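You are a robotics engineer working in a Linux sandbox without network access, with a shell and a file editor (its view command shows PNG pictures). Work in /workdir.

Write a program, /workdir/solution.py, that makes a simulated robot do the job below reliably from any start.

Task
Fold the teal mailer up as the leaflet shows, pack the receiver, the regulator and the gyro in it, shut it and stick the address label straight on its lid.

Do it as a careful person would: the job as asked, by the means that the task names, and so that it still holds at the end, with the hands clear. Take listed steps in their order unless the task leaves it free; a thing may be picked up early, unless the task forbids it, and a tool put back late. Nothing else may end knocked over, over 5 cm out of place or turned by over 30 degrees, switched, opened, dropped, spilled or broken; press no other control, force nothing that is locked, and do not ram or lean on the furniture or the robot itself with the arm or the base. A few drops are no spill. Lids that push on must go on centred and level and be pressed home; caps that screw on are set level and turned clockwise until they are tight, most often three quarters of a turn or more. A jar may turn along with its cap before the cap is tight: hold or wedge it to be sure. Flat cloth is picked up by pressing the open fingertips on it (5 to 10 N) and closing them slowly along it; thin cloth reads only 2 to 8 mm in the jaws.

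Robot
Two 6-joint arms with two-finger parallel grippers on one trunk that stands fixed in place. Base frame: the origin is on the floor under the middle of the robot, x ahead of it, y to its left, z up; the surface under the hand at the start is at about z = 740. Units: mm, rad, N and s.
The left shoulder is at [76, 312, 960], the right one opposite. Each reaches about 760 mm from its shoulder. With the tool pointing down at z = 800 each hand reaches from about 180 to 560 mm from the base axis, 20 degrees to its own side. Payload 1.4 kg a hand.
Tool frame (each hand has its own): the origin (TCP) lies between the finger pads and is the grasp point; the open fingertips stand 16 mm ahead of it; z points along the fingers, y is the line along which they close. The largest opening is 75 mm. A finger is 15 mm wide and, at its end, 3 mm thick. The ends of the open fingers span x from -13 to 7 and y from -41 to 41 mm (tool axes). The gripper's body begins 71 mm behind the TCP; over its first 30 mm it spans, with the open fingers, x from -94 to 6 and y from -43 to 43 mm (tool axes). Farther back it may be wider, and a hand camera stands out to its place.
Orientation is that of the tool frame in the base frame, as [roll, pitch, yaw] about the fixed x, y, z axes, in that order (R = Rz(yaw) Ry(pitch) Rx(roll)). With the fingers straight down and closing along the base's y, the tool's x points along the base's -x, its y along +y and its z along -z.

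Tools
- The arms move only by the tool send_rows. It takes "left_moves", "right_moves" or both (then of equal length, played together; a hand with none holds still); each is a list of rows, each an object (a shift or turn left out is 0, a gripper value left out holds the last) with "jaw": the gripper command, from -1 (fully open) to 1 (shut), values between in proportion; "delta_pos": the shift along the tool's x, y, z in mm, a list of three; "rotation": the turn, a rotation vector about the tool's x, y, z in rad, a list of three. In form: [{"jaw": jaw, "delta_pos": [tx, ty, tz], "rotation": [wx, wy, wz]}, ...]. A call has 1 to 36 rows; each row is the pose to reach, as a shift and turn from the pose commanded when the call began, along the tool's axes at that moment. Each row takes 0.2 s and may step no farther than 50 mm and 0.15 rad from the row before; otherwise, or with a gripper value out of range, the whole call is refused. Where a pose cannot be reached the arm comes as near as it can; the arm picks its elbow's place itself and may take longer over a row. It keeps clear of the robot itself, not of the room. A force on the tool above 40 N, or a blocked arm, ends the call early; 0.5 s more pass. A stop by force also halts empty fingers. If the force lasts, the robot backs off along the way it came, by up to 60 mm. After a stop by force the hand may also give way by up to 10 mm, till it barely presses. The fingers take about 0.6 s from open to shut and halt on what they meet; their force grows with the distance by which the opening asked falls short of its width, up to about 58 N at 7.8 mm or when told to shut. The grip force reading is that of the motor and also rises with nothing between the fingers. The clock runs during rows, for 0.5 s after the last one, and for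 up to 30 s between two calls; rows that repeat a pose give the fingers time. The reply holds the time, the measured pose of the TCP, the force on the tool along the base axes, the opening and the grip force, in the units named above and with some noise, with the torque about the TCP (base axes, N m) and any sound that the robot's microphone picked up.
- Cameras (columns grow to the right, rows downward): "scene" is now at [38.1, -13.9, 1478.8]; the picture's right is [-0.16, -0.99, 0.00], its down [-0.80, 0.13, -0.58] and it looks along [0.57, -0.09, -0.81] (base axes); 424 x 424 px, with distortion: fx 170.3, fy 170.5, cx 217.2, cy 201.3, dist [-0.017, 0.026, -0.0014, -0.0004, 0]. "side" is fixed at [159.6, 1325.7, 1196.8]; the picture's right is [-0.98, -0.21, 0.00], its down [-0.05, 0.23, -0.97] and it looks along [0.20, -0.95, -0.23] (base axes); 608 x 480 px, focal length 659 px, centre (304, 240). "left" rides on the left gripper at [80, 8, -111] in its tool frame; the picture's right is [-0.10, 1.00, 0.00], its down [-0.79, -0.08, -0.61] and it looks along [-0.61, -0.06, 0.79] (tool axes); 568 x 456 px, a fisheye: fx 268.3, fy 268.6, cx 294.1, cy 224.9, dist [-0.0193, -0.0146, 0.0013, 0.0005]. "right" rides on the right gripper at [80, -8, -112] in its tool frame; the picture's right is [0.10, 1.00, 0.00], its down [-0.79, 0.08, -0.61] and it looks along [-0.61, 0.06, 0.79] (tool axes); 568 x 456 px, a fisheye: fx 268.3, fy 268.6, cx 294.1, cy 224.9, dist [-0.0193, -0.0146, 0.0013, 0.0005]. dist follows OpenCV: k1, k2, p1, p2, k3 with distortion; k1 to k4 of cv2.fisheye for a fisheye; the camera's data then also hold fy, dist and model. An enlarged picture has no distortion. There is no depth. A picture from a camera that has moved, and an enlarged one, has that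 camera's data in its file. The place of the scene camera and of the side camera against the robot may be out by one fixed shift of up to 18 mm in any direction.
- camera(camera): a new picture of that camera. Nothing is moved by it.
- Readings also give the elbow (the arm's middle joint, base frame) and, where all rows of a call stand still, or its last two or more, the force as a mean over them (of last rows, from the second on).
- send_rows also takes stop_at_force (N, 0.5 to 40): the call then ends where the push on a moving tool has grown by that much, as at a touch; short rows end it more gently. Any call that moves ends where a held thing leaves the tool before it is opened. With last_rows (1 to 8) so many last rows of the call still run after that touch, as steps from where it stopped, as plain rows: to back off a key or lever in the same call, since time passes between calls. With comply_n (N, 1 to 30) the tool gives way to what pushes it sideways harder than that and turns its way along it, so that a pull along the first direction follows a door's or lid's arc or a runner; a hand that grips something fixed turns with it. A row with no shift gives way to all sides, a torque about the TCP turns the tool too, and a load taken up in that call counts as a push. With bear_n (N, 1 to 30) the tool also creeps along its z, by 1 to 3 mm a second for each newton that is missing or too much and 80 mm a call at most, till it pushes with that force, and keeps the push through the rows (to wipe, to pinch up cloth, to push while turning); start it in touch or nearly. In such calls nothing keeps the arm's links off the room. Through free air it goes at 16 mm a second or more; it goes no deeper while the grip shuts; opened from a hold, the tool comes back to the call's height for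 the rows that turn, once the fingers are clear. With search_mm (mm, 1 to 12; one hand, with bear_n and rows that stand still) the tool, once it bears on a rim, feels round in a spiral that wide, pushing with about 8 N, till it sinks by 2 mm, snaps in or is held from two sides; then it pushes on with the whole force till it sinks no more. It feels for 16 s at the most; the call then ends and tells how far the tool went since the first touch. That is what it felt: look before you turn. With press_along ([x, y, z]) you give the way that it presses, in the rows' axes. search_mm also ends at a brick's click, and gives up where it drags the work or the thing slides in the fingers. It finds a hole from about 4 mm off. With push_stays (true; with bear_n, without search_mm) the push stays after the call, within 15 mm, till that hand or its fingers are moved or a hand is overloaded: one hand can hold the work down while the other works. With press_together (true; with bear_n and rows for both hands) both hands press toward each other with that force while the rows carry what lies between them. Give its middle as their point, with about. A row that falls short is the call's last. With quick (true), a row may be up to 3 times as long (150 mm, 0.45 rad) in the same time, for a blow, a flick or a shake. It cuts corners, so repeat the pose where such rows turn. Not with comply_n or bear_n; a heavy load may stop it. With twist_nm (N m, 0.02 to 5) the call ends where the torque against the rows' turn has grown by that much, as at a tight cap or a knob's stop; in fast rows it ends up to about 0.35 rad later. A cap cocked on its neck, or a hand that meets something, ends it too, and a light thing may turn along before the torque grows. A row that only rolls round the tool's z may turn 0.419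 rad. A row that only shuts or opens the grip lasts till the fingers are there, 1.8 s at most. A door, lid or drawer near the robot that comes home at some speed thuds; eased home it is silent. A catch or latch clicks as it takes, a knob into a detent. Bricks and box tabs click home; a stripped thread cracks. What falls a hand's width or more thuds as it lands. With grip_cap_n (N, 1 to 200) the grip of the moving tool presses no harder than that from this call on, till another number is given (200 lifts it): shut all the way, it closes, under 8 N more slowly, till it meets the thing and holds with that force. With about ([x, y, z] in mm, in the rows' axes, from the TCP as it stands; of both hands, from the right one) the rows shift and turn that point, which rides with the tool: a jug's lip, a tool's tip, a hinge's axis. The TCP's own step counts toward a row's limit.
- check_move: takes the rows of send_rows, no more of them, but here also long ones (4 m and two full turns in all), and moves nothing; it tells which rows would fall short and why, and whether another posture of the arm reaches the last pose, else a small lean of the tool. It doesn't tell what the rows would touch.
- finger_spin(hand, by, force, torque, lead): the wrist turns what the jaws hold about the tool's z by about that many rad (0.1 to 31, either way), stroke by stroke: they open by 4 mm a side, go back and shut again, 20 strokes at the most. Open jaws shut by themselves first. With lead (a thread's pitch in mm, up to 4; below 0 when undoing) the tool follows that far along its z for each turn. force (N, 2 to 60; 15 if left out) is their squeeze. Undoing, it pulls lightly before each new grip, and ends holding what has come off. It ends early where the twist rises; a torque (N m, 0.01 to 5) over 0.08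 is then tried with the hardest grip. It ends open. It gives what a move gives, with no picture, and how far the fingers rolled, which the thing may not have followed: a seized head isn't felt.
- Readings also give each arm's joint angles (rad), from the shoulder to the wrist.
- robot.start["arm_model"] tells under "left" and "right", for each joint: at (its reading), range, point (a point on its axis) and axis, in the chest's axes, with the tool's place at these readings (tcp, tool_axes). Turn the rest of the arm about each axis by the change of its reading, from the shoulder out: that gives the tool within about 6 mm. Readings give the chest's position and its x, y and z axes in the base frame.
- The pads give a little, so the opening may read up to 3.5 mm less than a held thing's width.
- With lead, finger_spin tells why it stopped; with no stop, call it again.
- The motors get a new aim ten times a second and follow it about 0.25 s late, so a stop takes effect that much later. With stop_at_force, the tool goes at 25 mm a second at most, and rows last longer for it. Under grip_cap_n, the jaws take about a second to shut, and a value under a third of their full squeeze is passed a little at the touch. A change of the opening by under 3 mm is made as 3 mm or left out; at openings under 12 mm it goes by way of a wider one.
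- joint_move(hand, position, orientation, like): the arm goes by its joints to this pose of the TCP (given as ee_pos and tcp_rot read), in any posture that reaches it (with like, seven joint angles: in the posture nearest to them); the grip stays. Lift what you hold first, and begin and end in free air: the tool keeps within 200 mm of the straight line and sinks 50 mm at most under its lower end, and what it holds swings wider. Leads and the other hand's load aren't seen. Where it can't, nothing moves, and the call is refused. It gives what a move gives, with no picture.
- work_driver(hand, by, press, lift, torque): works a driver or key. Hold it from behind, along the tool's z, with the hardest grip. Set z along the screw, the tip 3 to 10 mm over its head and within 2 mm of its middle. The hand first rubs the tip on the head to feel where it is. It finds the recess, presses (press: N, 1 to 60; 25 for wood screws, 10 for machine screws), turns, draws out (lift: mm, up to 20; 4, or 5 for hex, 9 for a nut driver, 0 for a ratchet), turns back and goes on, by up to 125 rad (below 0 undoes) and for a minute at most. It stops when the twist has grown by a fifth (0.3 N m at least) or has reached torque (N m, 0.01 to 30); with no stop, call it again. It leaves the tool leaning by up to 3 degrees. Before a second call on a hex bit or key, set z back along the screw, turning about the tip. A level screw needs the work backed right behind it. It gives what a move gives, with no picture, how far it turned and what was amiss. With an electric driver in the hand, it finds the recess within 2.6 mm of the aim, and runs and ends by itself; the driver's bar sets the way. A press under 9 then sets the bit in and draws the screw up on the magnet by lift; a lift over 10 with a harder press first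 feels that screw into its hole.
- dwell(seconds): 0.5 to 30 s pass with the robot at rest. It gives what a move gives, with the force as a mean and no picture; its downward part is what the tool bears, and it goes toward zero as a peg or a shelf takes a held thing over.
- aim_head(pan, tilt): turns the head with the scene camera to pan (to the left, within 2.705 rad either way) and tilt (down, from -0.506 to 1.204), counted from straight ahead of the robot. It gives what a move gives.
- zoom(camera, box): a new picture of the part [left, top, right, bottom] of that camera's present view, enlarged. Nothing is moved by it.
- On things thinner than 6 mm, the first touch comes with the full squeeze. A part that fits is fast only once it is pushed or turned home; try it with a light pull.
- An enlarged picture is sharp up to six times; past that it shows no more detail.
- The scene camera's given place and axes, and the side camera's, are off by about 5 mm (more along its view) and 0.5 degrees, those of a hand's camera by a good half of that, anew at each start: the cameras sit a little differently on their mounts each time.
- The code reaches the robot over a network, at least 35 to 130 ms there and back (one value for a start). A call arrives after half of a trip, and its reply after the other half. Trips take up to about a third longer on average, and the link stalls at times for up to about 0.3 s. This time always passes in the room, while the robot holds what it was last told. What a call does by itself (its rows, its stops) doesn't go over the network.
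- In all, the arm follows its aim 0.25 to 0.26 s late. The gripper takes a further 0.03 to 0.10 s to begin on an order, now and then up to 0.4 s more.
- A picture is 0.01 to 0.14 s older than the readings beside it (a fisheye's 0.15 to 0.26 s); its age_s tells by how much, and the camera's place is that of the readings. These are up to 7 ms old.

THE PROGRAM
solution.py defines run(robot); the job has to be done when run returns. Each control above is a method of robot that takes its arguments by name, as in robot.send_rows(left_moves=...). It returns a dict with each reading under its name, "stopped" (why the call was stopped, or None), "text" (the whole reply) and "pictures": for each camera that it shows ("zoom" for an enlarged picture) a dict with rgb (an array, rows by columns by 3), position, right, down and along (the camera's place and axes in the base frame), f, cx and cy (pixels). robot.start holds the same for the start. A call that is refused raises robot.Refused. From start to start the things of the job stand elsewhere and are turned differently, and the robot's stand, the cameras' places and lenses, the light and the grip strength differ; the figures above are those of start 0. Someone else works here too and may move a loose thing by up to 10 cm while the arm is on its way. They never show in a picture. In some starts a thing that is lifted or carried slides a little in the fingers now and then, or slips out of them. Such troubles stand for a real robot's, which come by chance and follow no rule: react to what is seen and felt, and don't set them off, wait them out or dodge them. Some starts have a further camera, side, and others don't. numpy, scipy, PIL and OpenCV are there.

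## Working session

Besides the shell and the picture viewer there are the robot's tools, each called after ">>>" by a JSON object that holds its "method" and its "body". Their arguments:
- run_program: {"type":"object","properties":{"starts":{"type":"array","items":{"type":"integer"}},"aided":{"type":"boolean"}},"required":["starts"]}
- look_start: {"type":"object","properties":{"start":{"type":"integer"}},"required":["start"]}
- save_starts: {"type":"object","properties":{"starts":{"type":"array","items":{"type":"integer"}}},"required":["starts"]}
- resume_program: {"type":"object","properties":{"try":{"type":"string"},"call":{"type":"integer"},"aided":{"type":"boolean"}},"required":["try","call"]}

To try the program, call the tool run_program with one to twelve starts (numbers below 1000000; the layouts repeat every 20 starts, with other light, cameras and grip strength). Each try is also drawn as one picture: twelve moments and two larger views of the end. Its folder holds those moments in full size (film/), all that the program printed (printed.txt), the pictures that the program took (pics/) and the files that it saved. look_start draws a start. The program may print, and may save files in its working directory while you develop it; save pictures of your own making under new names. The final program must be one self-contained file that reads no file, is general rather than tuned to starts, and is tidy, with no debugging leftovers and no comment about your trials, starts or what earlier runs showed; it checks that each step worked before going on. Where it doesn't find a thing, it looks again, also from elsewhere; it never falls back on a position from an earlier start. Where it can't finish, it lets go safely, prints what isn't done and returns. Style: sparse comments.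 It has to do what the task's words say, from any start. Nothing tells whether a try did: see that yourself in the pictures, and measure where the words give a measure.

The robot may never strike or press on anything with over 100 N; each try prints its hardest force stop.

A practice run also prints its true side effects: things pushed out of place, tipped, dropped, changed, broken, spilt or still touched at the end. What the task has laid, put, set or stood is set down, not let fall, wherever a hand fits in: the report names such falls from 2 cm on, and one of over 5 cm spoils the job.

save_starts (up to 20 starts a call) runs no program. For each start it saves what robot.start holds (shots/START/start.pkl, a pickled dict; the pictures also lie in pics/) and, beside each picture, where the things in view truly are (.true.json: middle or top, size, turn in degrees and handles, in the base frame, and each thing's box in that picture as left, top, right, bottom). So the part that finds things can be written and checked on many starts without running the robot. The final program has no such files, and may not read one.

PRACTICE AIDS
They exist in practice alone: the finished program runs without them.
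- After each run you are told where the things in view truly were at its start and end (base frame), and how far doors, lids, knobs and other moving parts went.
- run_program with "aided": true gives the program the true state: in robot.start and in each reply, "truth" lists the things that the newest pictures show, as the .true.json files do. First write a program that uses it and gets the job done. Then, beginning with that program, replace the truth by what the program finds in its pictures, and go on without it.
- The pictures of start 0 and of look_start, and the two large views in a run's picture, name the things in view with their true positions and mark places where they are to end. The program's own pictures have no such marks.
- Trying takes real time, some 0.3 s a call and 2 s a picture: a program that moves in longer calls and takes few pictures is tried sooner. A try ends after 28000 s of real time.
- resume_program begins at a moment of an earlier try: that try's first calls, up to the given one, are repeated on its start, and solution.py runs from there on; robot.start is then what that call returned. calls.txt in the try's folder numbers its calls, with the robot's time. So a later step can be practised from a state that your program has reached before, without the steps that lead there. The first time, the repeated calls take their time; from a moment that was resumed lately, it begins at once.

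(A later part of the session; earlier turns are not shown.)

```bash
cd /workdir && cat > dev/t28.py <<'EOF'
import pickle,glob,sys
import numpy as np
for f in sorted(glob.glob('runs/114_start*/log.pkl'))+sorted(glob.glob('runs/119_start*/log.pkl')):
    L=pickle.load(open(f,'rb'))
    for i,(n,k,r) in enumerate(L):
        if k.get('grip_cap_n')==9:
            h='left' if 'left_moves' in k else 'right'
            g=lambda j,key:L[j][2][h+'_'+key]
            print(f[5:-8],h[0],i+1,'grip',g(i-1,'grip_force'),g(i,'grip_force'),g(i+1,'grip_force'),'w',g(i-1,'gripper_width'),g(i,'gripper_width'),g(i+1,'gripper_width'),'dt %.1f'%(L[i][2]['clock']-L[i-1][2]['clock']),'dz %.0f'%(g(i+1,'ee_pos')[2]-g(i,'ee_pos')[2]),'Fz',g(i+1,'force')[2],'clicks',L[i+1][2]['text'].count('click'))
EOF
python3 dev/t28.py; grep -n "def go" -A22 dev/eyes.py
```

```text
114_start80 l 131 grip 37.9 37.0 37.3 w 8.8 8.8 8.8 dt 0.8 dz -2 Fz 22.1 clicks 0
114_start80 l 146 grip 58.0 12.3 9.2 w 8.6 9.0 9.5 dt 1.3 dz -12 Fz 11.2 clicks 2
114_start80 r 189 grip 57.4 12.4 9.0 w 8.8 9.2 9.5 dt 0.9 dz -14 Fz 12.2 clicks 2
114_start84 l 131 grip 55.0 11.3 8.9 w 8.8 9.2 9.9 dt 0.8 dz -18 Fz 10.4 clicks 2
114_start84 r 175 grip 55.4 11.2 8.1 w 8.8 9.2 9.9 dt 1.3 dz -16 Fz 9.5 clicks 2
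114_start85 l 140 grip 52.8 13.1 10.5 w 8.7 9.0 9.5 dt 0.8 dz -11 Fz 15.1 clicks 2
114_start85 r 187 grip 53.1 13.1 9.4 w 9.0 9.5 9.8 dt 0.8 dz -13 Fz 13.5 clicks 2
114_start87 l 135 grip 57.5 12.3 11.0 w 8.7 9.2 9.5 dt 1.2 dz -9 Fz 16.8 clicks 2
114_start87 r 179 grip 58.2 12.1 11.5 w 8.7 9.2 9.6 dt 1.2 dz -7 Fz 16.6 clicks 2
114_start90 l 130 grip 52.5 12.9 8.5 w 8.6 9.2 9.4 dt 1.4 dz -16 Fz 10.2 clicks 2
114_start90 r 174 grip 52.2 12.8 8.8 w 8.8 9.2 9.7 dt 0.9 dz -16 Fz 9.5 clicks 2
114_start92 l 138 grip 35.4 35.2 35.3 w 8.8 8.8 8.7 dt 0.8 dz -1 Fz 21.5 clicks 0
114_start92 l 153 grip 49.8 11.8 10.5 w 8.7 9.2 9.4 dt 1.3 dz -14 Fz 11.6 clicks 2
114_start93 l 131 grip 58.2 12.2 10.4 w 8.7 9.3 9.6 dt 0.8 dz -12 Fz 15.1 clicks 2
114_start93 r 175 grip 57.8 12.4 10.3 w 8.7 9.3 9.6 dt 0.8 dz -12 Fz 15.2 clicks 2
114_start94 l 134 grip 56.5 12.2 11.7 w 8.8 9.2 9.5 dt 1.3 dz -10 Fz 18.1 clicks 2
114_start94 r 178 grip 57.1 12.1 11.7 w 8.8 9.2 9.5 dt 0.8 dz -6 Fz 17.6 clicks 2
114_start95 l 132 grip 55.9 11.6 10.9 w 8.6 9.1 9.3 dt 1.2 dz -12 Fz 15.0 clicks 2
114_start95 r 178 grip 54.5 13.4 10.3 w 9.8 10.1 10.4 dt 1.2 dz -12 Fz 13.8 clicks 0
114_start96 l 132 grip 58.8 12.0 12.2 w 8.6 9.2 9.4 dt 1.3 dz -7 Fz 18.3 clicks 2
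114_start96 r 177 grip 59.2 13.3 10.8 w 8.8 9.2 9.7 dt 1.3 dz -9 Fz 16.5 clicks 2
114_start97 l 141 grip 58.0 12.6 10.2 w 8.8 9.3 9.8 dt 0.8 dz -15 Fz 13.4 clicks 2
114_start97 r 185 grip 55.9 12.7 9.6 w 8.7 9.2 9.4 dt 0.8 dz -14 Fz 12.4 clicks 2
114_start99 l 131 grip 51.9 13.0 8.6 w 8.8 9.1 9.4 dt 1.3 dz -13 Fz 14.5 clicks 2
114_start99 r 178 grip 52.1 12.8 8.8 w 8.8 9.4 9.8 dt 1.3 dz -14 Fz 13.4 clicks 2
119_start136 l 135 grip 59.2 13.1 11.9 w 8.8 9.4 9.6 dt 1.3 dz -7 Fz 17.9 clicks 2
119_start136 r 179 grip 59.2 12.4 11.9 w 8.8 9.4 9.6 dt 0.8 dz -6 Fz 17.8 clicks 2
119_start137 l 140 grip 57.9 12.2 11.9 w 8.6 9.2 9.7 dt 0.8 dz -6 Fz 16.9 clicks 2
119_start137 r 184 grip 57.5 11.8 11.2 w 8.6 9.2 9.7 dt 1.2 dz -10 Fz 15.0 clicks 2
119_start157 l 138 grip 58.1 12.6 9.1 w 8.8 9.2 9.9 dt 1.3 dz -19 Fz 9.1 clicks 2
119_start157 r 182 grip 54.6 11.8 9.9 w 8.8 9.2 9.9 dt 0.8 dz -10 Fz 12.7 clicks 2
119_start176 l 134 grip 59.3 13.1 11.7 w 8.9 9.2 9.6 dt 0.8 dz -8 Fz 18.2 clicks 2
119_start176 r 179 grip 59.3 12.4 10.8 w 8.9 9.2 9.6 dt 1.2 dz -9 Fz 16.4 clicks 2
119_start177 l 139 grip 58.0 12.8 10.6 w 8.6 9.1 9.8 dt 1.3 dz -13 Fz 13.8 clicks 2
119_start177 r 183 grip 58.0 12.3 9.8 w 8.6 9.3 9.6 dt 1.3 dz -12 Fz 11.2 clicks 2
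119_start196 l 132 grip 59.2 12.1 11.5 w 8.7 9.3 9.7 dt 0.8 dz -10 Fz 14.5 clicks 2
119_start196 r 176 grip 58.9 13.2 10.0 w 8.7 9.2 9.6 dt 1.3 dz -11 Fz 13.9 clicks 2
119_start197 l 140 grip 58.2 12.3 10.0 w 8.8 9.2 9.7 dt 0.8 dz -14 Fz 14.0 clicks 2
119_start197 r 185 grip 57.7 12.0 10.1 w 8.6 9.0 9.7 dt 1.2 dz -12 Fz 13.9 clicks 2
28:    def go(self, s, work=None, hold=None, speed=180.0, rate=0.65, **extra):
29-        paths = {h: [self.world(s, w) for w in (way if isinstance(way, list) else [way])]
30-                 for h, way in zip(self.hands(s), (work, hold)) if way is not None}
31-        return self.unhindered(self.move(paths, speed, rate, **extra))
32-
33-    def fly(self, s, work=None, hold=None):
34-        goals = {h: self.world(s, w)[:3] for h, w in zip(self.hands(s), (work, hold)) if w is not None}
35-        return self.unhindered(self.travel(goals))
36-
37-    def unhindered(self, done):
38-        stop = self.reply['stopped']
39-        need(not stop or 'left the tool' in stop, 'a hand ran into something')
40-        return done
41-
42-    def pair(self, spot, p, R):
43-        """Both hands go to mirrored poses about a spot on the table."""
44-        self.travel({h: (spot + SQUARE @ (V(s, 1, 1) * p), SQUARE * V(s, 1, 1) @ R * V(1, s, 1), SHUT) for h, s in SIGN.items()})
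45-
46-    def park(self):
47-        self.pair(V(400, 0, TABLE), (400, -170, 210), lean(0, 0, -125))
48-
49-    def tip(self, s, k=0):
50-        """Where the working (k = 0) or the holding hand's fingertips are meant to be."""
```

```bash
cd /workdir && cat dev/poses.py; sed -n 1,50p dev/box.py; grep -n "def sort_colours" -A32 dev/sight.py; grep -n "def scene_view" -A16 dev/eyes.py; grep -n "def locate" -A40 dev/eyes.py; grep -n MARK runs/119_start156/out.txt | head
```

```text
# ---------------------------------------------------------------- the job
# Steps are written for the right hand at work and the left one holding; s = -1 mirrors them.

SHUT, OPEN = 1.0, -1.0
UP = V(0, 0, 1)
FREE = (0, 0, 0)
BACK = 88
TAG = {1: '+', -1: '-'}
WALLS = {s: {name + tag: 90 for name in ('front ear', 'back ear', 'outer', 'top', 'inner')} for s, tag in TAG.items()}
# colour, size and place along the mailer
PARTS = {'receiver': ('green', (56, 34, 16), 0), 'regulator': ('blue', (52, 32, 18), -48), 'gyro': ('yellow', (42, 30, 16), 48)}
LABEL, LABEL_Z, ON_LID = block(85, 70, 0.2), TABLE + 75, V(0, -3, 65)
UPRIGHT = range(-140, -39, 5)
SAG = {1: 2 * UP, -1: 9 * UP}  # how much lower than it reads a hand hangs at the feeder
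DRIFT, TWIST = V(3.5, -5, 0), np.radians(-1)  # allow for the label's give in the grip
PEEL = V((-1, 0, 7), (-3, -1, 14), (-6, -2, 24), (-10, -4, 38), (-10, -15, 60))


def finger_edges():
    back = np.arange(0, 72, 2.0)
    slope, thick = np.interp(back, (0, 48, 59, 69), (-6, -48, -60, -94)), np.interp(back, (0, 28, 76), (3, 7, 25))
    return np.vstack([np.stack([x + 0 * back, y, -back], 1) for x in (slope, 6.5) for y in (thick, 0 * back)])


FINGER = finger_edges()


def jaw_for(width):
    return 1 - width / 37.5


def at(p=None, R=None, jaw=None, F=None):
    return p, R, jaw, F


def lean(x, y, heading):
    """Fingers down and leaning toward x and y, the camera on the side given in degrees."""
    return ori((x, y, -1), (cosd(heading), sind(heading), 0))


SQUARE = rz(-np.pi / 2)
PRY, PIN, HOLD, DRAG = lean(-0.09, 0.2, -90), lean(0.45, 0.35, -142), lean(0.35, 0, 188), lean(-0.6, 0.25, -15)
ASIDE = V(230, -40, 170), lean(-0.3, 0.2, -60)
BESIDE = V(195, -5, 100), lean(-1.6, 0.3, -105)
ASTRIDE, DAB = lean(-0.05, 0.58, -90), lean(0.6, -0.1, 180)
PINCH = V(-56, -58.3, 38), lean(0.75, 0.05, 180)
EAR_LEANS = {'back': [(-1.15, -0.17, -86), (-1.25, -0.2, -82), (-1.7, -0.2, -87), (-2, 0.4, -100), (-1.7, 1.1, -120),
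                      (-1.25, 1.35, -146)],
             'front': [(-0.6, 0.3, 16), (-0.65, 0.4, 16), (-0.9, 0.45, 11), (-1, 0.35, 9), (-1, 0.25, 9), (-1, 0.1, 10)]}


def mirrored(point):
    p, R, jaw, F = point
    flip = V(-1, 1, 1)
    return (None if p is None else flip * p, None if R is None else flip[:, None] * R * V(1, -1, 1), jaw,
            None if F is None else flip * F)


def corner(R, way):
    """From the middle of the shut fingertips to their corner that lies farthest this way."""
    return R @ (np.tanh(8 * (R.T @ V(*way))) * V(6.5, 3, 0))


def blend(x, keys, values):
    return V(*[np.interp(x, keys, column) for column in np.transpose(values)])


def behind(panel, point, angles, R, force=0.0):
    """The shut fingers just touching a panel's outer face, their tips at this point of it."""
    Q, t = fold(angles)[panel]
    P = np.vstack([FINGER, FINGER * V(1, -1, 1)]) @ R.T @ Q + V(*point, 0)
    outline = np.array(PANELS[panel][3], np.float32)
    depth = max(z for x, y, z in P if cv2.pointPolygonTest(outline, (x, y), True) > -1)
    return at(Q @ V(*point, -depth) + t, R, SHUT, force * Q[:, 2])


def on_label(heading, dip, twist, lift=0):
    """The hand that pinches the label's near corner, in the label's frame. At lift = 1 only the far corner is down."""
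    A, B = rx(-np.radians(dip)), ry(-np.radians(twist))
    sheet = ry(-np.radians(twist + 8) * lift) @ (V(48.5, 0, 0) + rx(-np.radians(dip + 2) * lift) @ V(0, -41, 0))
    tip = V(-42.5, 35, 0) + sheet + B @ (V(21, 0, 0) + A @ V(0, -12, 0))
    return tip, B @ A @ rz(np.radians(heading)) @ ori((0, 1, 0), (-1, 0, 0))


def to_label(heading, dip, twist):
    """The fingertips' way to that pinch: beside the label, astride it, and shut; and the hand's axes."""
    tip, R = on_label(heading, dip, twist)
    low = V(*tip[:2], 0)
    return low - 40 * unit(R[:, 2] * V(1, 1, 0)), low, tip, R


# ---------------------------------------------------------------- the mailer
# Its frame: the middle of the base on the table, x along it to the right, y toward the lid.

CARD = 3.0
FRONT, SIDE, EAR, LID, TUCK, WING, TOP, INNER = 56.5, 93.2, 90.0, 119.1, 228.4, 83.0, 156.3, 163.05


def both(half):
    return half + [(-x, y) for x, y in half[::-1]]


def make_panels():
    """For each panel: its parent, a point of its crease, the way it extends, its flat outline."""
    ear = [(90, 60), (138.6, 60), (142.2, 63.5), (142.2, 101.5), (117.4, 115.4), (90, 117.5)]
    wing = [(83, 121.5), (95, 125), (108, 132), (121, 145.3), (135.4, 167.8), (135.4, 203), (83, 221.7)]
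    panels = {
        'base': (None, (0, 0), (0, 1), both([(SIDE, -FRONT), (SIDE, FRONT)])),
        'front': ('base', (0, -FRONT), (0, -1), both([(4, -109), (10, -114), (11, -119.3), (90, -119.3), (90, -FRONT)])),
        'back': ('base', (0, FRONT), (0, 1), both([(90, FRONT), (90, LID)])),
        'lid': ('back', (0, LID), (0, 1), both([(82.7, LID), (82.7, TUCK)])),
        'tuck': ('lid', (0, TUCK), (0, 1), both([(77, TUCK), (77, 266), (74.5, 275), (67, 282.5), (58, 285)]))}
    for s, tag in ((1, '+'), (-1, '-')):
        for name, parent, at, outline in (
                ('front ear', 'front', EAR, [(x, -y) for x, y in ear[::-1]]), ('back ear', 'back', EAR, ear),
                ('wing', 'lid', WING, wing),
                ('outer', 'base', SIDE, [(SIDE, -56.8), (TOP, -56.8), (TOP, 56.8), (SIDE, 56.8)]),
                ('top', 'outer' + tag, TOP, [(TOP, -53.3), (INNER, -53.3), (INNER, 53.3), (TOP, 53.3)]),
                ('inner', 'top' + tag, INNER, [(INNER, -53.3), (224, -50.7), (224, 50.7), (INNER, 53.3)])):
            panels[name + tag] = (parent, (s * at, 0), (s, 0), [(s * x, y) for x, y in outline[::s]])
    return panels


PANELS = make_panels()


def fold(angles):
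    """For each panel the turn and shift that take its flat points to their places."""
    frames = {}
    for name, (parent, at, way, _) in PANELS.items():
        R, t = frames.get(parent, (np.eye(3), np.zeros(3)))
        Q = turn(V(way[1], -way[0], 0) * np.radians(angles.get(name, 0)))
        c = V(*at, CARD / 2)
        frames[name] = (R @ Q, t + R @ (c - Q @ c))
    return frames


def folded(panel, point, angles):
    R, t = fold(angles)[panel]
    return R @ V(*point) + t

11:def sort_colours(cam, pale=None):
12-    """Gives each pixel a kind, with the table as the measure of cast and brightness. One kind may be pale from glare."""
13-    cam['soft'] = cv2.GaussianBlur(cam['rgb'].astype(np.float32), (0, 0), 0.7)
14-    level = np.log(cam['soft'] + 4)
15-    tint = level[..., ::2] - level[..., 1:2]
16-    wood = (np.linalg.norm(tint - TINTS['table'], axis=-1) < 0.16) & (level[..., 1] > 4)
17-    light = np.median(level[wood][:, 1]) if wood.sum() > 500 else 5.0
18-    if wood.sum() > 500:
19-        tint = tint - np.median(tint[wood], 0) + TINTS['table']
20-    kinds = np.argmin([np.min([((tint - V(*t) * k) ** 2).sum(-1) for k in ((1, 0.55) if name == pale else (1,))], 0)
21-                       for name, t in TINTS.items()], 0)
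22-    kinds[level[..., 1] < light - 1.9] = KIND['grey']
23-    kinds[(kinds == KIND['grey']) & (level[..., 1] > light - 0.3)] = KIND['white']
24-    cam['kinds'] = kinds
25-    return cam
26-
27-
28-def among(kinds, *names):
29-    return np.isin(kinds, [KIND[name] for name in names])
30-
31-
32-def sample(image, u, order=0, outside=-1):
33-    return map_coordinates(image, [u[..., 1] - 0.5, u[..., 0] - 0.5], order=order, cval=outside)
34-
35-
36-def prism(outline, height, step=5):
37-    corners = np.array(outline, float)
38-    ring = [a + (b - a) * t for a, b in zip(corners, np.roll(corners, -1, 0))
39-            for n in [max(int(np.linalg.norm(b - a) / step), 1)] for t in np.r_[0.001, np.arange(0.5, n) / n, 0.999]]
40-    return np.array([np.c_[ring, [z] * len(ring)] for z in (0, height)])
41-
42-
43-def block(length, width, height):
68:    def scene_view(self, centre=None, half=None):
69-        """The head's whole picture, or an enlarged one of the place around a point."""
70-        if centre is None:
71-            cam = camera_of(self.call('camera', camera='scene')['pictures']['scene'])
72-            self.scene = {**cam, 'rgb': None, 'size': cam['rgb'].shape[1::-1]}
73-        else:
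74-            half = min(half * self.scene['f'] / np.linalg.norm(centre - self.scene['p']), min(self.scene['size']) / 2 - 1)
75-            u = np.clip(project(self.scene, centre), half, V(*self.scene['size']) - half)
76-            cam = camera_of(self.call('zoom', camera='scene', box=np.r_[u - half, u + half].tolist())['pictures']['zoom'])
77-        return sort_colours({**cam, 'p': cam['p'] + self.head[:3], 'R': turn(self.head[3:]) @ cam['R']})
78-
79-    def fit_flat(self, cam):
80-        O, M = self.O, self.M
81-        x, _, agree, share = fit(cam, 'teal', lambda x: mailer(O + V(*x[:2], 0), rz(x[2]) @ M, {}), (15, 15, 0.1), 14)
82-        return (O + V(*x[:2], 0), rz(x[2]) @ M) if agree > 100 and share > 0.8 else None
83-
84-    def find_blank(self):
147:    def locate(self, *creases):
148-        """Finds the mailer anew, with the angles of these creases, and tells how far it had moved."""
149-        def model(x):
150-            return mailer(O + V(*x[:2], 0), rz(x[2]) @ M, {**self.angles, **angles(x)})
151-
152-        def angles(x):
153-            return {name: self.angles.get(name, 0) + a for name, a in zip(creases, x[3:])}
154-        best = 0
155-        for look in ('near', 'wide', *HANDS):
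156-            O, M = self.O, self.M
157-            if look == 'wide':
158-                shift, spin, _ = search(self.scene_view(O, 420), 'teal', mailer(O, M, self.angles), O, 130, range(-45, 46, 3), 4)
159-                O, M = O + shift, rz(spin) @ M
160-            cam = self.hand_view(look) if look in HANDS else self.scene_view(O + M @ V(0, 70, 30), 290)
161-            x, _, agree, share = fit(cam, 'teal', model, (10, 10, 0.06, *[10] * len(creases)), 18)
162-            print('  locate', look, x[:2], np.degrees(x[2]).round(1), {k: round(a) for k, a in angles(x).items()}, agree, round(share, 2))  #D
163-            if agree > 50 and share > best:
164-                best, found = share, (O + V(*x[:2], 0), rz(x[2]) @ M, {**self.angles, **angles(x)})
165-            if best > 0.75:
166-                break
167-        need(best > 0.64, 'the mailer is not in sight')
168-        moved = np.linalg.norm(found[0] - self.O) + 200 * np.linalg.norm(turn_of(found[1] @ self.M.T))
169-        self.O, self.M, self.angles = found
170-        return moved
171-
172-    def survey(self):
173-        """Notes which parts of the table other things take up."""
174-        cam = self.scene_view(V(400, 0, TABLE), 540)
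175-        self.edge = min(P[..., 0].min() for P in mailer(self.O, self.M, {}))
176-        grid = np.stack(np.meshgrid(np.arange(self.edge + 10, 800, 5), np.arange(-520, 520, 5), TABLE), -1)[:, :, 0]
177-        taken = ~among(sample(cam['kinds'], project(cam, grid)), 'table', 'teal')
178-        self.taken = grid[cv2.morphologyEx(np.uint8(taken), cv2.MORPH_OPEN, np.ones((3, 3), np.uint8)) > 0]
179-
180-    def make_room(self):
181-        """Notes the free table's bounds to the right and left, and where the mailer can be folded and shut."""
182-        x, y, _ = self.taken.T
183-        beside, ahead = y[np.abs(x - 400) < 80], x[(np.abs(y - self.O[1]) < 90) & (x > self.O[0])]
184-        self.right = beside[beside < self.O[1] - 80].max(initial=-480)
185-        self.left = beside[beside > self.O[1] + 80].min(initial=480)
186-        self.depth = np.clip(ahead.min(initial=800) - 215, 370, 400)
187-        self.berth = V(370, max(0, self.right + 300))
5:MARK 38
41:MARK 105
58:MARK 125
71:MARK 143
124:MARK 218
177:MARK 293
236:MARK 352
```

```bash
cd /workdir && cat dev/d4.py | head -70; sed -n '/STAGE 0/,/STAGE 1/p' runs/119_start156/out.txt | cut -c1-200; sed -n '/STAGE 0/,/STAGE 1/p' runs/119_start176/out.txt | cut -c1-200;  sed -n '/STAGE 3/,/STAGE 4/p' runs/119_start176/out.txt | cut -c1-170 | head -8
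```

```text
from dry import *
import io,contextlib
for n in map(int,sys.argv[1].split(',')):
    b=Job(n); b.verbose=False; b.slack=.6; print('==',n,LAY[n],end=' ')
    for k in range(int(max(sys.argv[2]))+1):
        with contextlib.redirect_stdout(io.StringIO()) as f: b.stage(k)
        o=b.sumup()+''.join(l for l in f.getvalue().replace('np.float64','').split('\n') if l.startswith(('label','start')))
        if o and str(k) in sys.argv[2]: print('  ',k,o)
    print('   time',round(b.time))
STAGE 0
head [-9.  -2.3 -7. ] [-0.6 -0.   1.6] 310 0.9872611464936711 worst 2.8293971873491213
  locate near [0.1 0.2] -0.1 {} 309 0.99
clock 44.7
MARK 38
STAGE 1
STAGE 0
head [0.1 3.2 2.8] [-0.2 -0.2  2.1] 310 0.993589743586559 worst 2.7675266076591027
  locate near [0.2 0.1] -0.0 {} 311 0.99
clock 44.7
MARK 38
STAGE 1
STAGE 3
  locate near [-0.3 -1. ] -0.1 {} 274 0.83
[95] holds  l 171,-42,171 d -1,1,-1 F 0,0,-1 w75 r -59,-58,35 d 3,-1,3 F 1,0,18 w2 box 8,4,2 -2 F=87 Rbe=-13 B=83
[97] shifted  l 212,-19,172 d -1,1,-2 F 1,1,-1 w75 r -59,-59,35 d 3,1,3 F 1,-1,17 w2 box 8,1,1 -2 F=87 Rbe=-13 B=82
  locate near [0.3 0.2] -0.1 {'back': 84} 309 0.88
[98] located  l 211,-20,172 d -1,1,-2 F 1,1,-1 w75 box 8,0,1 -2 F=87 Rbe=-13 B=82
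[101] back  l 59,51,37 d -1,-6,-3 F 1,-2,1 box 8,0,2 -2 Lbe=151 F=87 B=66
[102] free  l 157,14,84 d -1,1,0 F 0,1,-1 box 8,0,2 -2 F=87 Lbe=87
```

```bash
cd /workdir && sed -n '6,58p' runs/119_start156/out.txt | cut -c1-210; grep -n "def world" -B12 -A8 dev/eyes.py; cat dev/dry.py | head -80
```

```text
STAGE 1
corridor -400.0 190.0 387.40515753623697
start (np.float64(0.11221074196800142), 1, [278.0131093759317, -93.54574230801414, 740.0], 0)
  locate near [-0.1  0.1] 0.0 {} 247 0.98
[47] pried  r 85,180,42 d 1,3,3 F 9,-1,6 w60 box 6,2,2 -1 Rw=46
[48] free  r 111,185,51 d 0,-2,1 F 0,-1,-1 w60 box 6,2,2 -1 Rw=20
[50] pinch  r 99,190,27 d 0,-4,-3 F 0,1,1 w2 box 6,2,2 -1 Rw=55
[54] top  r 100,80,128 d 1,-5,-4 F 1,3,1 w3 box 5,1,3 -2 t1 Rw=56 Lo=2 B=60 L=7
[56] rest  r 101,136,100 d -1,1,0 F 1,-1,2 w3 box 2,2,1 -2 Rw=54 B=34 L=7
[57] carried  r 96,131,97 d 3,7,2 F 0,-5,0 w3 box 6,-13,2 -1 Rw=55 L=6 B=32
  locate near [-12.5   2.7] 0.3 {'back': 32} 259 0.9
[60]  ! left hand out of reach, approached as far as the arm can: row 12 (row 12: the arm would meet the robot's body; short by 5.0 mm and 0.017 rad)
[62] upright  r 109,18,117 d -2,1,0 F 3,1,6 w3 box 6,-6,1 -1 Rw=42 L=11 B=86
[63] top  r 114,-67,199 d -3,2,2 F 2,1,0 w3 box 5,-31,49 -1 t57 Rw=31 F=56 Ro=2 B=55
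[65] untwisted  r 116,-32,214 d -5,-4,0 F 1,0,-2 w3 box 5,-30,49 -1 t56 Rw=-27 F=56 Ro=2 B=58
[68]  ! left hand out of reach, approached as far as the arm can: row 1 (row 1: the arm would meet the robot's body; short by 6.0 mm and 0.017 rad)
[69]  ! left hand out of reach, approached as far as the arm can: row 1 (row 1: the arm would meet the robot's body; short by 31.0 mm and 0.035 rad)
[70] free  r 169,-40,151 d 1,0,-1 F 1,3,0 box 6,-8,19 -1 t19 F=19 Ro=2 B=43 Rw=3 Lo=2
  locate near [12.4 -6. ] -0.2 {'front': 26, 'back': 59} 90 0.44
  locate wide [-6.9  2.1] 2.6 {'front': 26, 'back': 59} 87 0.42
  locate right [-4.7  4.1] 0.5 {'front': -3, 'back': 68} 80 0.34
  locate left [-12.7 -32. ] -8.4 {'front': 32, 'back': 33} 15 0.11
RETRY the mailer is not in sight
  locate near [-10.1  -5.4] -0.7 {'front': 25, 'back': 38} 315 0.89
[88] top  r 98,75,126 d 2,-1,-2 F 1,3,0 w3 box 8,0,2 -2 Rw=55 B=69 F=23
[90] rest  r 99,136,100 d 1,2,-1 F 0,-2,1 w3 box 4,2,1 -3 Rw=54 B=38 F=23 L=4
[91] carried  r 97,134,99 d 2,4,1 F 0,-3,1 w3 box 1,1,2 -4 Rw=52 L=4 F=23
  locate near [1.1 8.8] -2.6 {'back': 38} 262 0.89
[96] upright  r 106,19,116 d 2,0,0 F 0,2,3 w3 box 4,5,1 -4 Rw=38 L=4 B=94
[97] top  r 106,-65,204 d 4,1,-3 F -3,2,-1 w3 box 1,-23,51 -4 t61 Rw=27 F=60 Ro=2 B=53
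[99] untwisted  r 107,-35,215 d 4,-1,-1 F -2,0,-2 w3 box 2,-22,50 -4 t59 Rw=-30 F=59 Ro=2 B=56
[104] free  r 170,-39,151 d 0,-1,-1 F 1,2,0 box 5,7,1 -4 
  locate near [6.7 5.1] -2.8 {'front': 26, 'back': 43} 262 0.89
[105] located  r 178,-37,151 d 0,-1,-1 F 1,2,0 box 10,1,1 -2 
clock 203.4
MARK 105
STAGE 2
[110] over  r 35,16,36 d -1,-1,2 F 0,-6,5 w75 box 10,1,1 -2 F=138 B=43 Lfe=-6 Rfe=-6
[111] free  r 64,-44,103 d 0,0,0 F -1,-1,-1 w75 box 10,1,1 -2 B=43 F=78
  locate near [-0.1  0.1] 0.1 {'front': 67, 'back': 43} 308 0.94
[112] located  r 64,-44,103 d 0,0,0 F -1,-1,-1 w75 box 10,1,1 -2 B=43 F=78
[116] tuck  r 61,-74,132 d -3,9,5 F 0,2,0 box 10,1,2 -2 L=6
[117] wall  r 44,6,61 d -2,-1,6 F 0,-2,2 box 10,1,2 -2 L=4 B=134 F=78
[118] (7, 140)  r 42,3,47 d 0,-13,5 F 0,5,7 box 10,1,1 -2 L=8 B=140 Rbe=-6 F=78 Lbe=-6
[119] (9.5, 142)  r 42,0,45 d -1,-11,7 F -1,5,6 box 10,1,1 -2 L=8 B=142 Rbe=-12 F=78 Lbe=-12
[120] (11.5, 145)  r 43,-2,43 d -1,-8,9 F -1,5,8 box 10,0,1 -2 L=8 B=145 Rbe=-17 F=78 Lbe=-17
[121] (13.5, 147)  r 43,-4,40 d -2,-6,12 F -2,5,9 box 10,0,1 -2 B=147 L=9 Rbe=-22 F=78
[122] over  r 43,-7,38 d -2,-3,14 F -2,5,8 box 10,-2,1 -3 B=149 L=8 Rbe=-29 F=77
[123] free  r 150,112,173 d -2,-1,3 F -1,-3,0 box 10,-3,2 -3 Lbe=-12 Rbe=-12
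  locate near [-3.3 -0.1] -0.8 {'front': 67, 'back': 88} 413 0.93
[125] located  r 190,-36,149 d 0,2,1 F -1,3,0 box 10,1,2 -2 Rbe=-12
clock 259.3
MARK 125
10-
11-    def __init__(self, robot):
12-        super().__init__(robot)
13-        self.O, self.M, self.angles = V(400, 0, TABLE), SQUARE, {}
14-        self.head, self.scene, self.mount = np.zeros(6), None, {}
15-        for h, arm in self.arm.items():
16-            cam, (p, R) = camera_of(robot.start['pictures'][h]), arm.read
17-            self.mount[h] = R.T @ (cam['p'] - p), R.T @ cam['R']
18-
19-    def hands(self, s):
20-        return HANDS[::s]
21-
22:    def world(self, s, point):
23-        p, R, jaw, F = (*point, None, None, None)[:4]
24-        M = self.M * V(s, 1, 1)
25-        return (None if p is None else self.O + M @ V(*p), None if R is None else M @ R * V(1, s, 1), jaw,
26-                None if F is None else M @ V(*F))
27-
28-    def go(self, s, work=None, hold=None, speed=180.0, rate=0.65, **extra):
29-        paths = {h: [self.world(s, w) for w in (way if isinstance(way, list) else [way])]
30-                 for h, way in zip(self.hands(s), (work, hold)) if way is not None}
"""dry run: steps against a fake robot; prints the tightest clearances of each call"""
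import sys; sys.path.insert(0,'/workdir/dev')
exec(open('/workdir/dev/geo.py').read())
from lay import truth
exec(open('/workdir/dev/sight.py').read()+open('/workdir/dev/poses.py').read()+open('/workdir/dev/eyes.py').read())
LAST={}
_fold=fold
def fold(angles):
    LAST.update(angles); return _fold(angles)
class W(tuple): pass
_S={}
def cloud(A):
    k=tuple(sorted((n,round(float(v))) for n,v in A.items()))
    if k not in _S:
        if 'flat' not in _S: _S['flat']=sheet({},5)
        F=_fold(A); P={n:v@F[n][0].T+F[n][1] for n,v in _S['flat'].items()}
        Q=np.vstack(list(P.values()))
        if 'tip' in A: c=V(0,-FRONT,0); Q=np.vstack([v if n.startswith('front') else (v-c)@rx(np.radians(A['tip'])).T+c for n,v in P.items()])
        _S[k]=(cKDTree(Q),np.concatenate([[n]*len(v) for n,v in P.items()]))
    return _S[k]
WALL=[-705,-605,-655,-605,-755,-755,-655,-655,-655,-555,-705,-605,-655,-605,-705,-605,-755,-705,-655,-605]
def things(n):
    T=truth(n); P=np.array([T[k]['centre'] for k in ('receiver','regulator','gyro')]); d=np.linalg.svd(P[:,:2]-P[:,:2].mean(0))[2][0]; l=T['address label']; L=rz(np.radians(l['yaw']))
    B={'tray':(V(*P.mean(0)[:2],746),rz(np.arctan2(d[1],d[0])),V(125,70,6)),'feeder':(V(*l['centre'][:2],777.5)+L@V(0,48,0),L,V(60,59,37.5)),'label':(V(*l['centre']),L,V(42,35,1)),
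       'wall':(V(400,WALL[n]-100,1000),np.eye(3),V(900,100,900)),'leaflet':(V(LAY[n][0]+[365,366,295,335,333,295,358,322,335,365,338,330,320,312,322,327,335,375,345,318][n],LAY[n][1]-20,740)+ry(np.radians(35))@V(0,0,150),ry(np.radians(35)),V(2,250,150))}
    for k in ('receiver','regulator','gyro','sunscreen'):
        if k in T: B[k]=(V(*T[k]['centre']),rz(np.radians(T[k]['yaw'])),V(*T[k]['size'])/2)
    return B
def apart(P,B): return np.linalg.norm(np.maximum(np.abs((P-B[0])@B[1])-B[2],0),axis=1).min()
class Base(Eyes):
    verbose=True; slack=.6; picking=False
    def __init__(s,n):
        L=LAY[n]; s.B=things(n); s.truth=truth(n); s.angles={}; s.worst={}
        s.arm={h:Arm(h) for h in HANDS}; s.O,s.M=frame(*L); s.A={}; s.w={h:75 for h in HANDS}; s.time=0; s.rows=[]; s.draw=[]; s.wa={}; s.clicks=2; s.carrier=None; s.grasps=set()
        for h,a in s.arm.items():
            a.q=a.goal=a.drive=a.ik(V(315,-250*a.sign,957),ori((0,0,-1),(-1,0,0)))[0]; a.sent=a.read=a.fk(a.q)
    def pose(s,h): return s.aim(h)
    reply={'stopped':None}
    def locate(s,*a): return 0
    def see(s,*a): pass
    def lab(s,*a): pass
    def settle(s,*a): pass
    def pinches(s,*a): return True
    def hand_view(s,*a): pass
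    def calibrate(s): return True
    def scene_view(s,*a): pass
    def survey(s):
        s.edge=min(P[...,0].min() for P in mailer(s.O,s.M,{})); g=np.stack(np.meshgrid(np.arange(s.edge+10,800,5),np.arange(-520,520,5),740.),-1).reshape(-1,3); ok=g[:,0]>s.B['leaflet'][0][0]-86
        for k,B in s.B.items():
            if k not in('leaflet','wall'): ok|=(np.abs((g-B[0])@B[1])[:,:2]<B[2][:2]).all(1)
        s.taken=g[ok]
    def st(s,*a,**k): pass
    def mark(s): pass
    def lk(s,*a): pass
    def width(s,h): return s.w[h]
    def call(s,name,**k): s.time+=k.get('seconds',0)+.2
    def move(s,paths,*a,**k):
        n=max(len(w) for w in paths.values()); s.ways=None
        for i in range(n):
            s.wa=s.was[i] if getattr(s,'was',None) and i<len(s.was) else s.wa
            Motion.move(s,{h:[w[min(i,len(w)-1)]] for h,w in paths.items()},*a,**k)
        s.was=None; s.time+=.7; s.report(); return True
    def travel(s,*a,**k): Motion.travel(s,*a,**k); s.time+=.7; s.report(); return True
    def play(s,steps,**k):
        n=len(next(iter(steps.values()))); s.time+=.2*n
        for i in range(n):
            D={}
            for h,seq in steps.items():
                a=s.arm[h]; q,jaw,F=seq[i]; a.q=a.goal=q; a.push=F
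                if jaw is not None: s.w[h]=(1-jaw)*37.5
            if i==n-1 or i%3==2: s.look_over(list(steps),i==n-1)
        return True
    def look_over(s,hs,end):
        T,names=cloud({**s.A,**s.wa}); H={}; R=s.rows
        for h,a in s.arm.items():
            P=parts(a,a.q,s.w[h]); H[h]={n:(v-s.O)@s.M for n,v in P.items()}
            if h in hs:
                m=np.minimum(a.q-a.LOW,a.HIGH-a.q); R.append((h[0]+' m',np.degrees(m.min()),f'j{m.argmin()+1}')); R.append((h[0]+' elbow',np.degrees(a.q[2]-a.LOW[2]),''))
                d=a.q+a.give(a.q,a.push)
                R.append((h[0]+' plank',min(plank(np.vstack(list(x.values()))) for x in (P,parts(a,d,s.w[h]))),''))
```

```bash
cd /workdir && for f in runs/11[2479]_*/out.txt; do n=$(grep -c 'out of reach' $f); r=$(grep -c RETRY $f); [ $n -gt 0 -o $r -gt 0 ] && echo $f $n $r $(awk '/^STAGE/{s=$2} /out of reach/{printf "s%s:%s:%s ", s,$3,$(NF-5)} /RETRY/{printf "s%s:R ", s}' $f); done | cut -c1-170; grep -l joint_move runs/*/calls.txt | head -3; grep -h -E '^\[[0-9]+\] pressed' runs/11[2479]_*/out.txt | awk '{split($4,p,","); c[p[3]]++} END{for(k in c) printf "%s:%d ", k, c[k]}'; grep -n "def plan" -A16 dev/steps.py; sed -n 140,215p dev/steps.py
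```

```text
runs/112_start41/out.txt 0 1 s9:R
runs/112_start46/out.txt 2 0 s9:left:by s9:left:by
runs/114_start84/out.txt 0 1 s9:R
runs/114_start85/out.txt 0 1 s9:R
runs/114_start87/out.txt 0 2 s9:R s9:R
runs/114_start96/out.txt 1 0 s9:left:by
runs/117_start105/out.txt 0 1 s9:R
runs/117_start106/out.txt 2 0 s9:left:by s9:left:by
runs/119_start156/out.txt 3 3 s1:left:by s1:left:by s1:left:by s1:R s3:R s3:R
26:1 28:1 30:1 31:4 33:4 34:1 36:1 37:1 56:3 57:18 58:24 59:6 60:25 61:23 62:33 63:26 64:11 65:1 811:    def plan(self):
812-        return [('finding the mailer', self.size_up),
813-                ('breaking its long creases', lambda: self.retry(self.break_creases)),
814-                ('the front and back walls', lambda: self.retry(self.fold_walls)),
815-                ('the left side', lambda: self.retry(lambda: self.close_side(-1))),
816-                ('the right side', lambda: self.retry(lambda: self.close_side(1))),
817-                ('packing the parts', lambda: self.retry(self.pack_all)),
818-                ('the right wing', lambda: self.retry(lambda: self.fold_flaps(1))),
819-                ('the left wing and the tuck flap', lambda: self.retry(lambda: self.fold_flaps(-1))),
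820-                ('shutting the lid', lambda: self.retry(self.close_lid)),
821-                ('the label', lambda: self.retry(self.stick_label, 6))]
    def grip(self, back, front=0, across=0, along=0, wing=None):
        """The pose of the hand that pinches the wing, with the base tipped up about the front crease."""
        B, c, a = rx(np.radians(front)), V(0, -FRONT, 0), back + front
        Q, t = fold({'back': back, 'wing+': np.interp(a, (80, 110), (55, 30)) if wing is None else wing})['wing+']
        R = B @ Q @ rz(np.radians(min(a * 0.75 - 15, 54))) @ ori((-1, 0, 0), (0, -1, 0))
        return at(c + B @ (Q @ V(121, 184, CARD / 2) + t - c) + 10 * R[:, 2], R, F=rx(np.radians(a)) @ V(0, along, across))

    def lift_lid(self, s):
        self.press(s, (-70, 0, CARD), HOLD, SHUT, 16, [self.off(s, 28)])
        self.go(s, [self.grip(a, 0, 3) for a in np.linspace(0, 70, 7)[1:]], speed=80)
        self.wait(2)
        self.st(s, 'top')  #D
        self.go(s, [self.grip(a) for a in (60, 50, 40)], speed=90)
        self.go(s, hold=[at(F=FREE), self.off(s, 30)])
        self.st(s, 'rest')  #D

    def break_front(self, s):
        self.press(s, (40, -76, CARD), lean(0.45, 0.46, 180), SHUT, 17, work=self.grip(40))
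        self.go(s, [self.grip(a, 0, 3, -np.interp(a, (40, 70), (1, 4))) for a in np.linspace(40, 98, 7)[1:]], speed=80)
        self.wait(3)
        self.st(s, 'upright')  #D
        self.go(s, [self.grip(a) for a in (84, 70, 56)] + [self.grip(54, f, 0.5, 2.5) for f in range(10, 61, 10)], speed=80)
        self.st(s, 'top')  #D
        self.go(s, [self.grip(54, 60, 0.5, 2.5, wing) for wing in (10, -10, -28)], speed=80)
        self.wait(2)
        self.st(s, 'untwisted')  #D
        rest = self.grip(56, 35, wing=0)
        self.go(s, [self.grip(55, 56, 0.5, 1.5, -12), self.grip(58, 46, 0.7, wing=0), rest, at(jaw=OPEN), at()], speed=80)
        self.go(s, [at(self.tip(s) - 55 * rest[1][:, 2]), at(jaw=SHUT)], grip_cap_n=200)
        self.go(s, hold=[at(F=FREE), at((40, -74, 20))], speed=15)
        self.go(s, hold=[at((30, -75, 60)), at((-170, -40, 150))])
        self.fly(s, at((170, -40, 150), ori((-1, 0.35, -1), (1, -1, 0))))
        self.st(s, 'free')  #D

    def break_creases(self):
        """Breaks the long creases, and on the way carries the blank by its wing to where it is folded."""
        if self.angles.get('back', 0) < 15:
            self.park()
            self.survey()
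            self.make_room()
            self.side, O, M = self.choose_start()
            if not np.allclose(O + M[0], self.O + self.M[0]):
                self.drag(O, M)
                self.locate()
                self.st(1, 'located')  #D
            self.pinch_wing(self.side)
        else:
            p, R, _, _ = self.grip(self.angles['back'], wing=15)
            self.fly(self.side, at(p - 70 * R[:, 2], R, jaw_for(60)), at((-130, -40, 70), HOLD))
            self.go(self.side, [at(p), at(jaw=SHUT), at(), at()], speed=60, grip_cap_n=20)
        s = self.side
        need(self.pinches(s), 'the wing was missed')
        self.lift_lid(s)
        self.angles.update({'back': 40 if self.pinches(s) else 18, 'wing' + TAG[s]: 55})
        need(self.pinches(s), 'the wing slipped out')
        place = V(380, np.clip(0, self.right + 240, self.left - 255), TABLE)
        self.glide(s, place, SQUARE, self.grip(40), at((-130, -40, 70), HOLD), speed=70)
        self.st(s, 'carried')  #D
        self.locate('back')
        need(self.pinches(s), 'the wing slipped out')
        self.break_front(s)
        self.angles = {'front': 26, 'back': 45}
        self.locate('front', 'back')
        self.st(1, 'located')  #D
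        need(self.angles['front'] > 12 and self.angles['back'] > 25, 'the long creases did not break')

    def crease_front(self, rest):
        R = lean(-0.9, 0.08, -4)

        def push(a, force=0, gap=0):
            edge = folded('front', (34, -119.3, 0), {'front': a})
            face = folded('front', (34, -np.interp(a, (90, 135), (96, 104)), 0), {'front': a})
            tip = edge - UP * min(20, edge[2] - 8) if a < 85 else face
            way = V(-0.1, sind(max(a, 90)), min(cosd(a), 0.2 * cosd(a)))
            return at(tip + V(0, 37.5 - gap, 4), R, OPEN, force * way)
        start = push(rest, 0, 11)[0]
```

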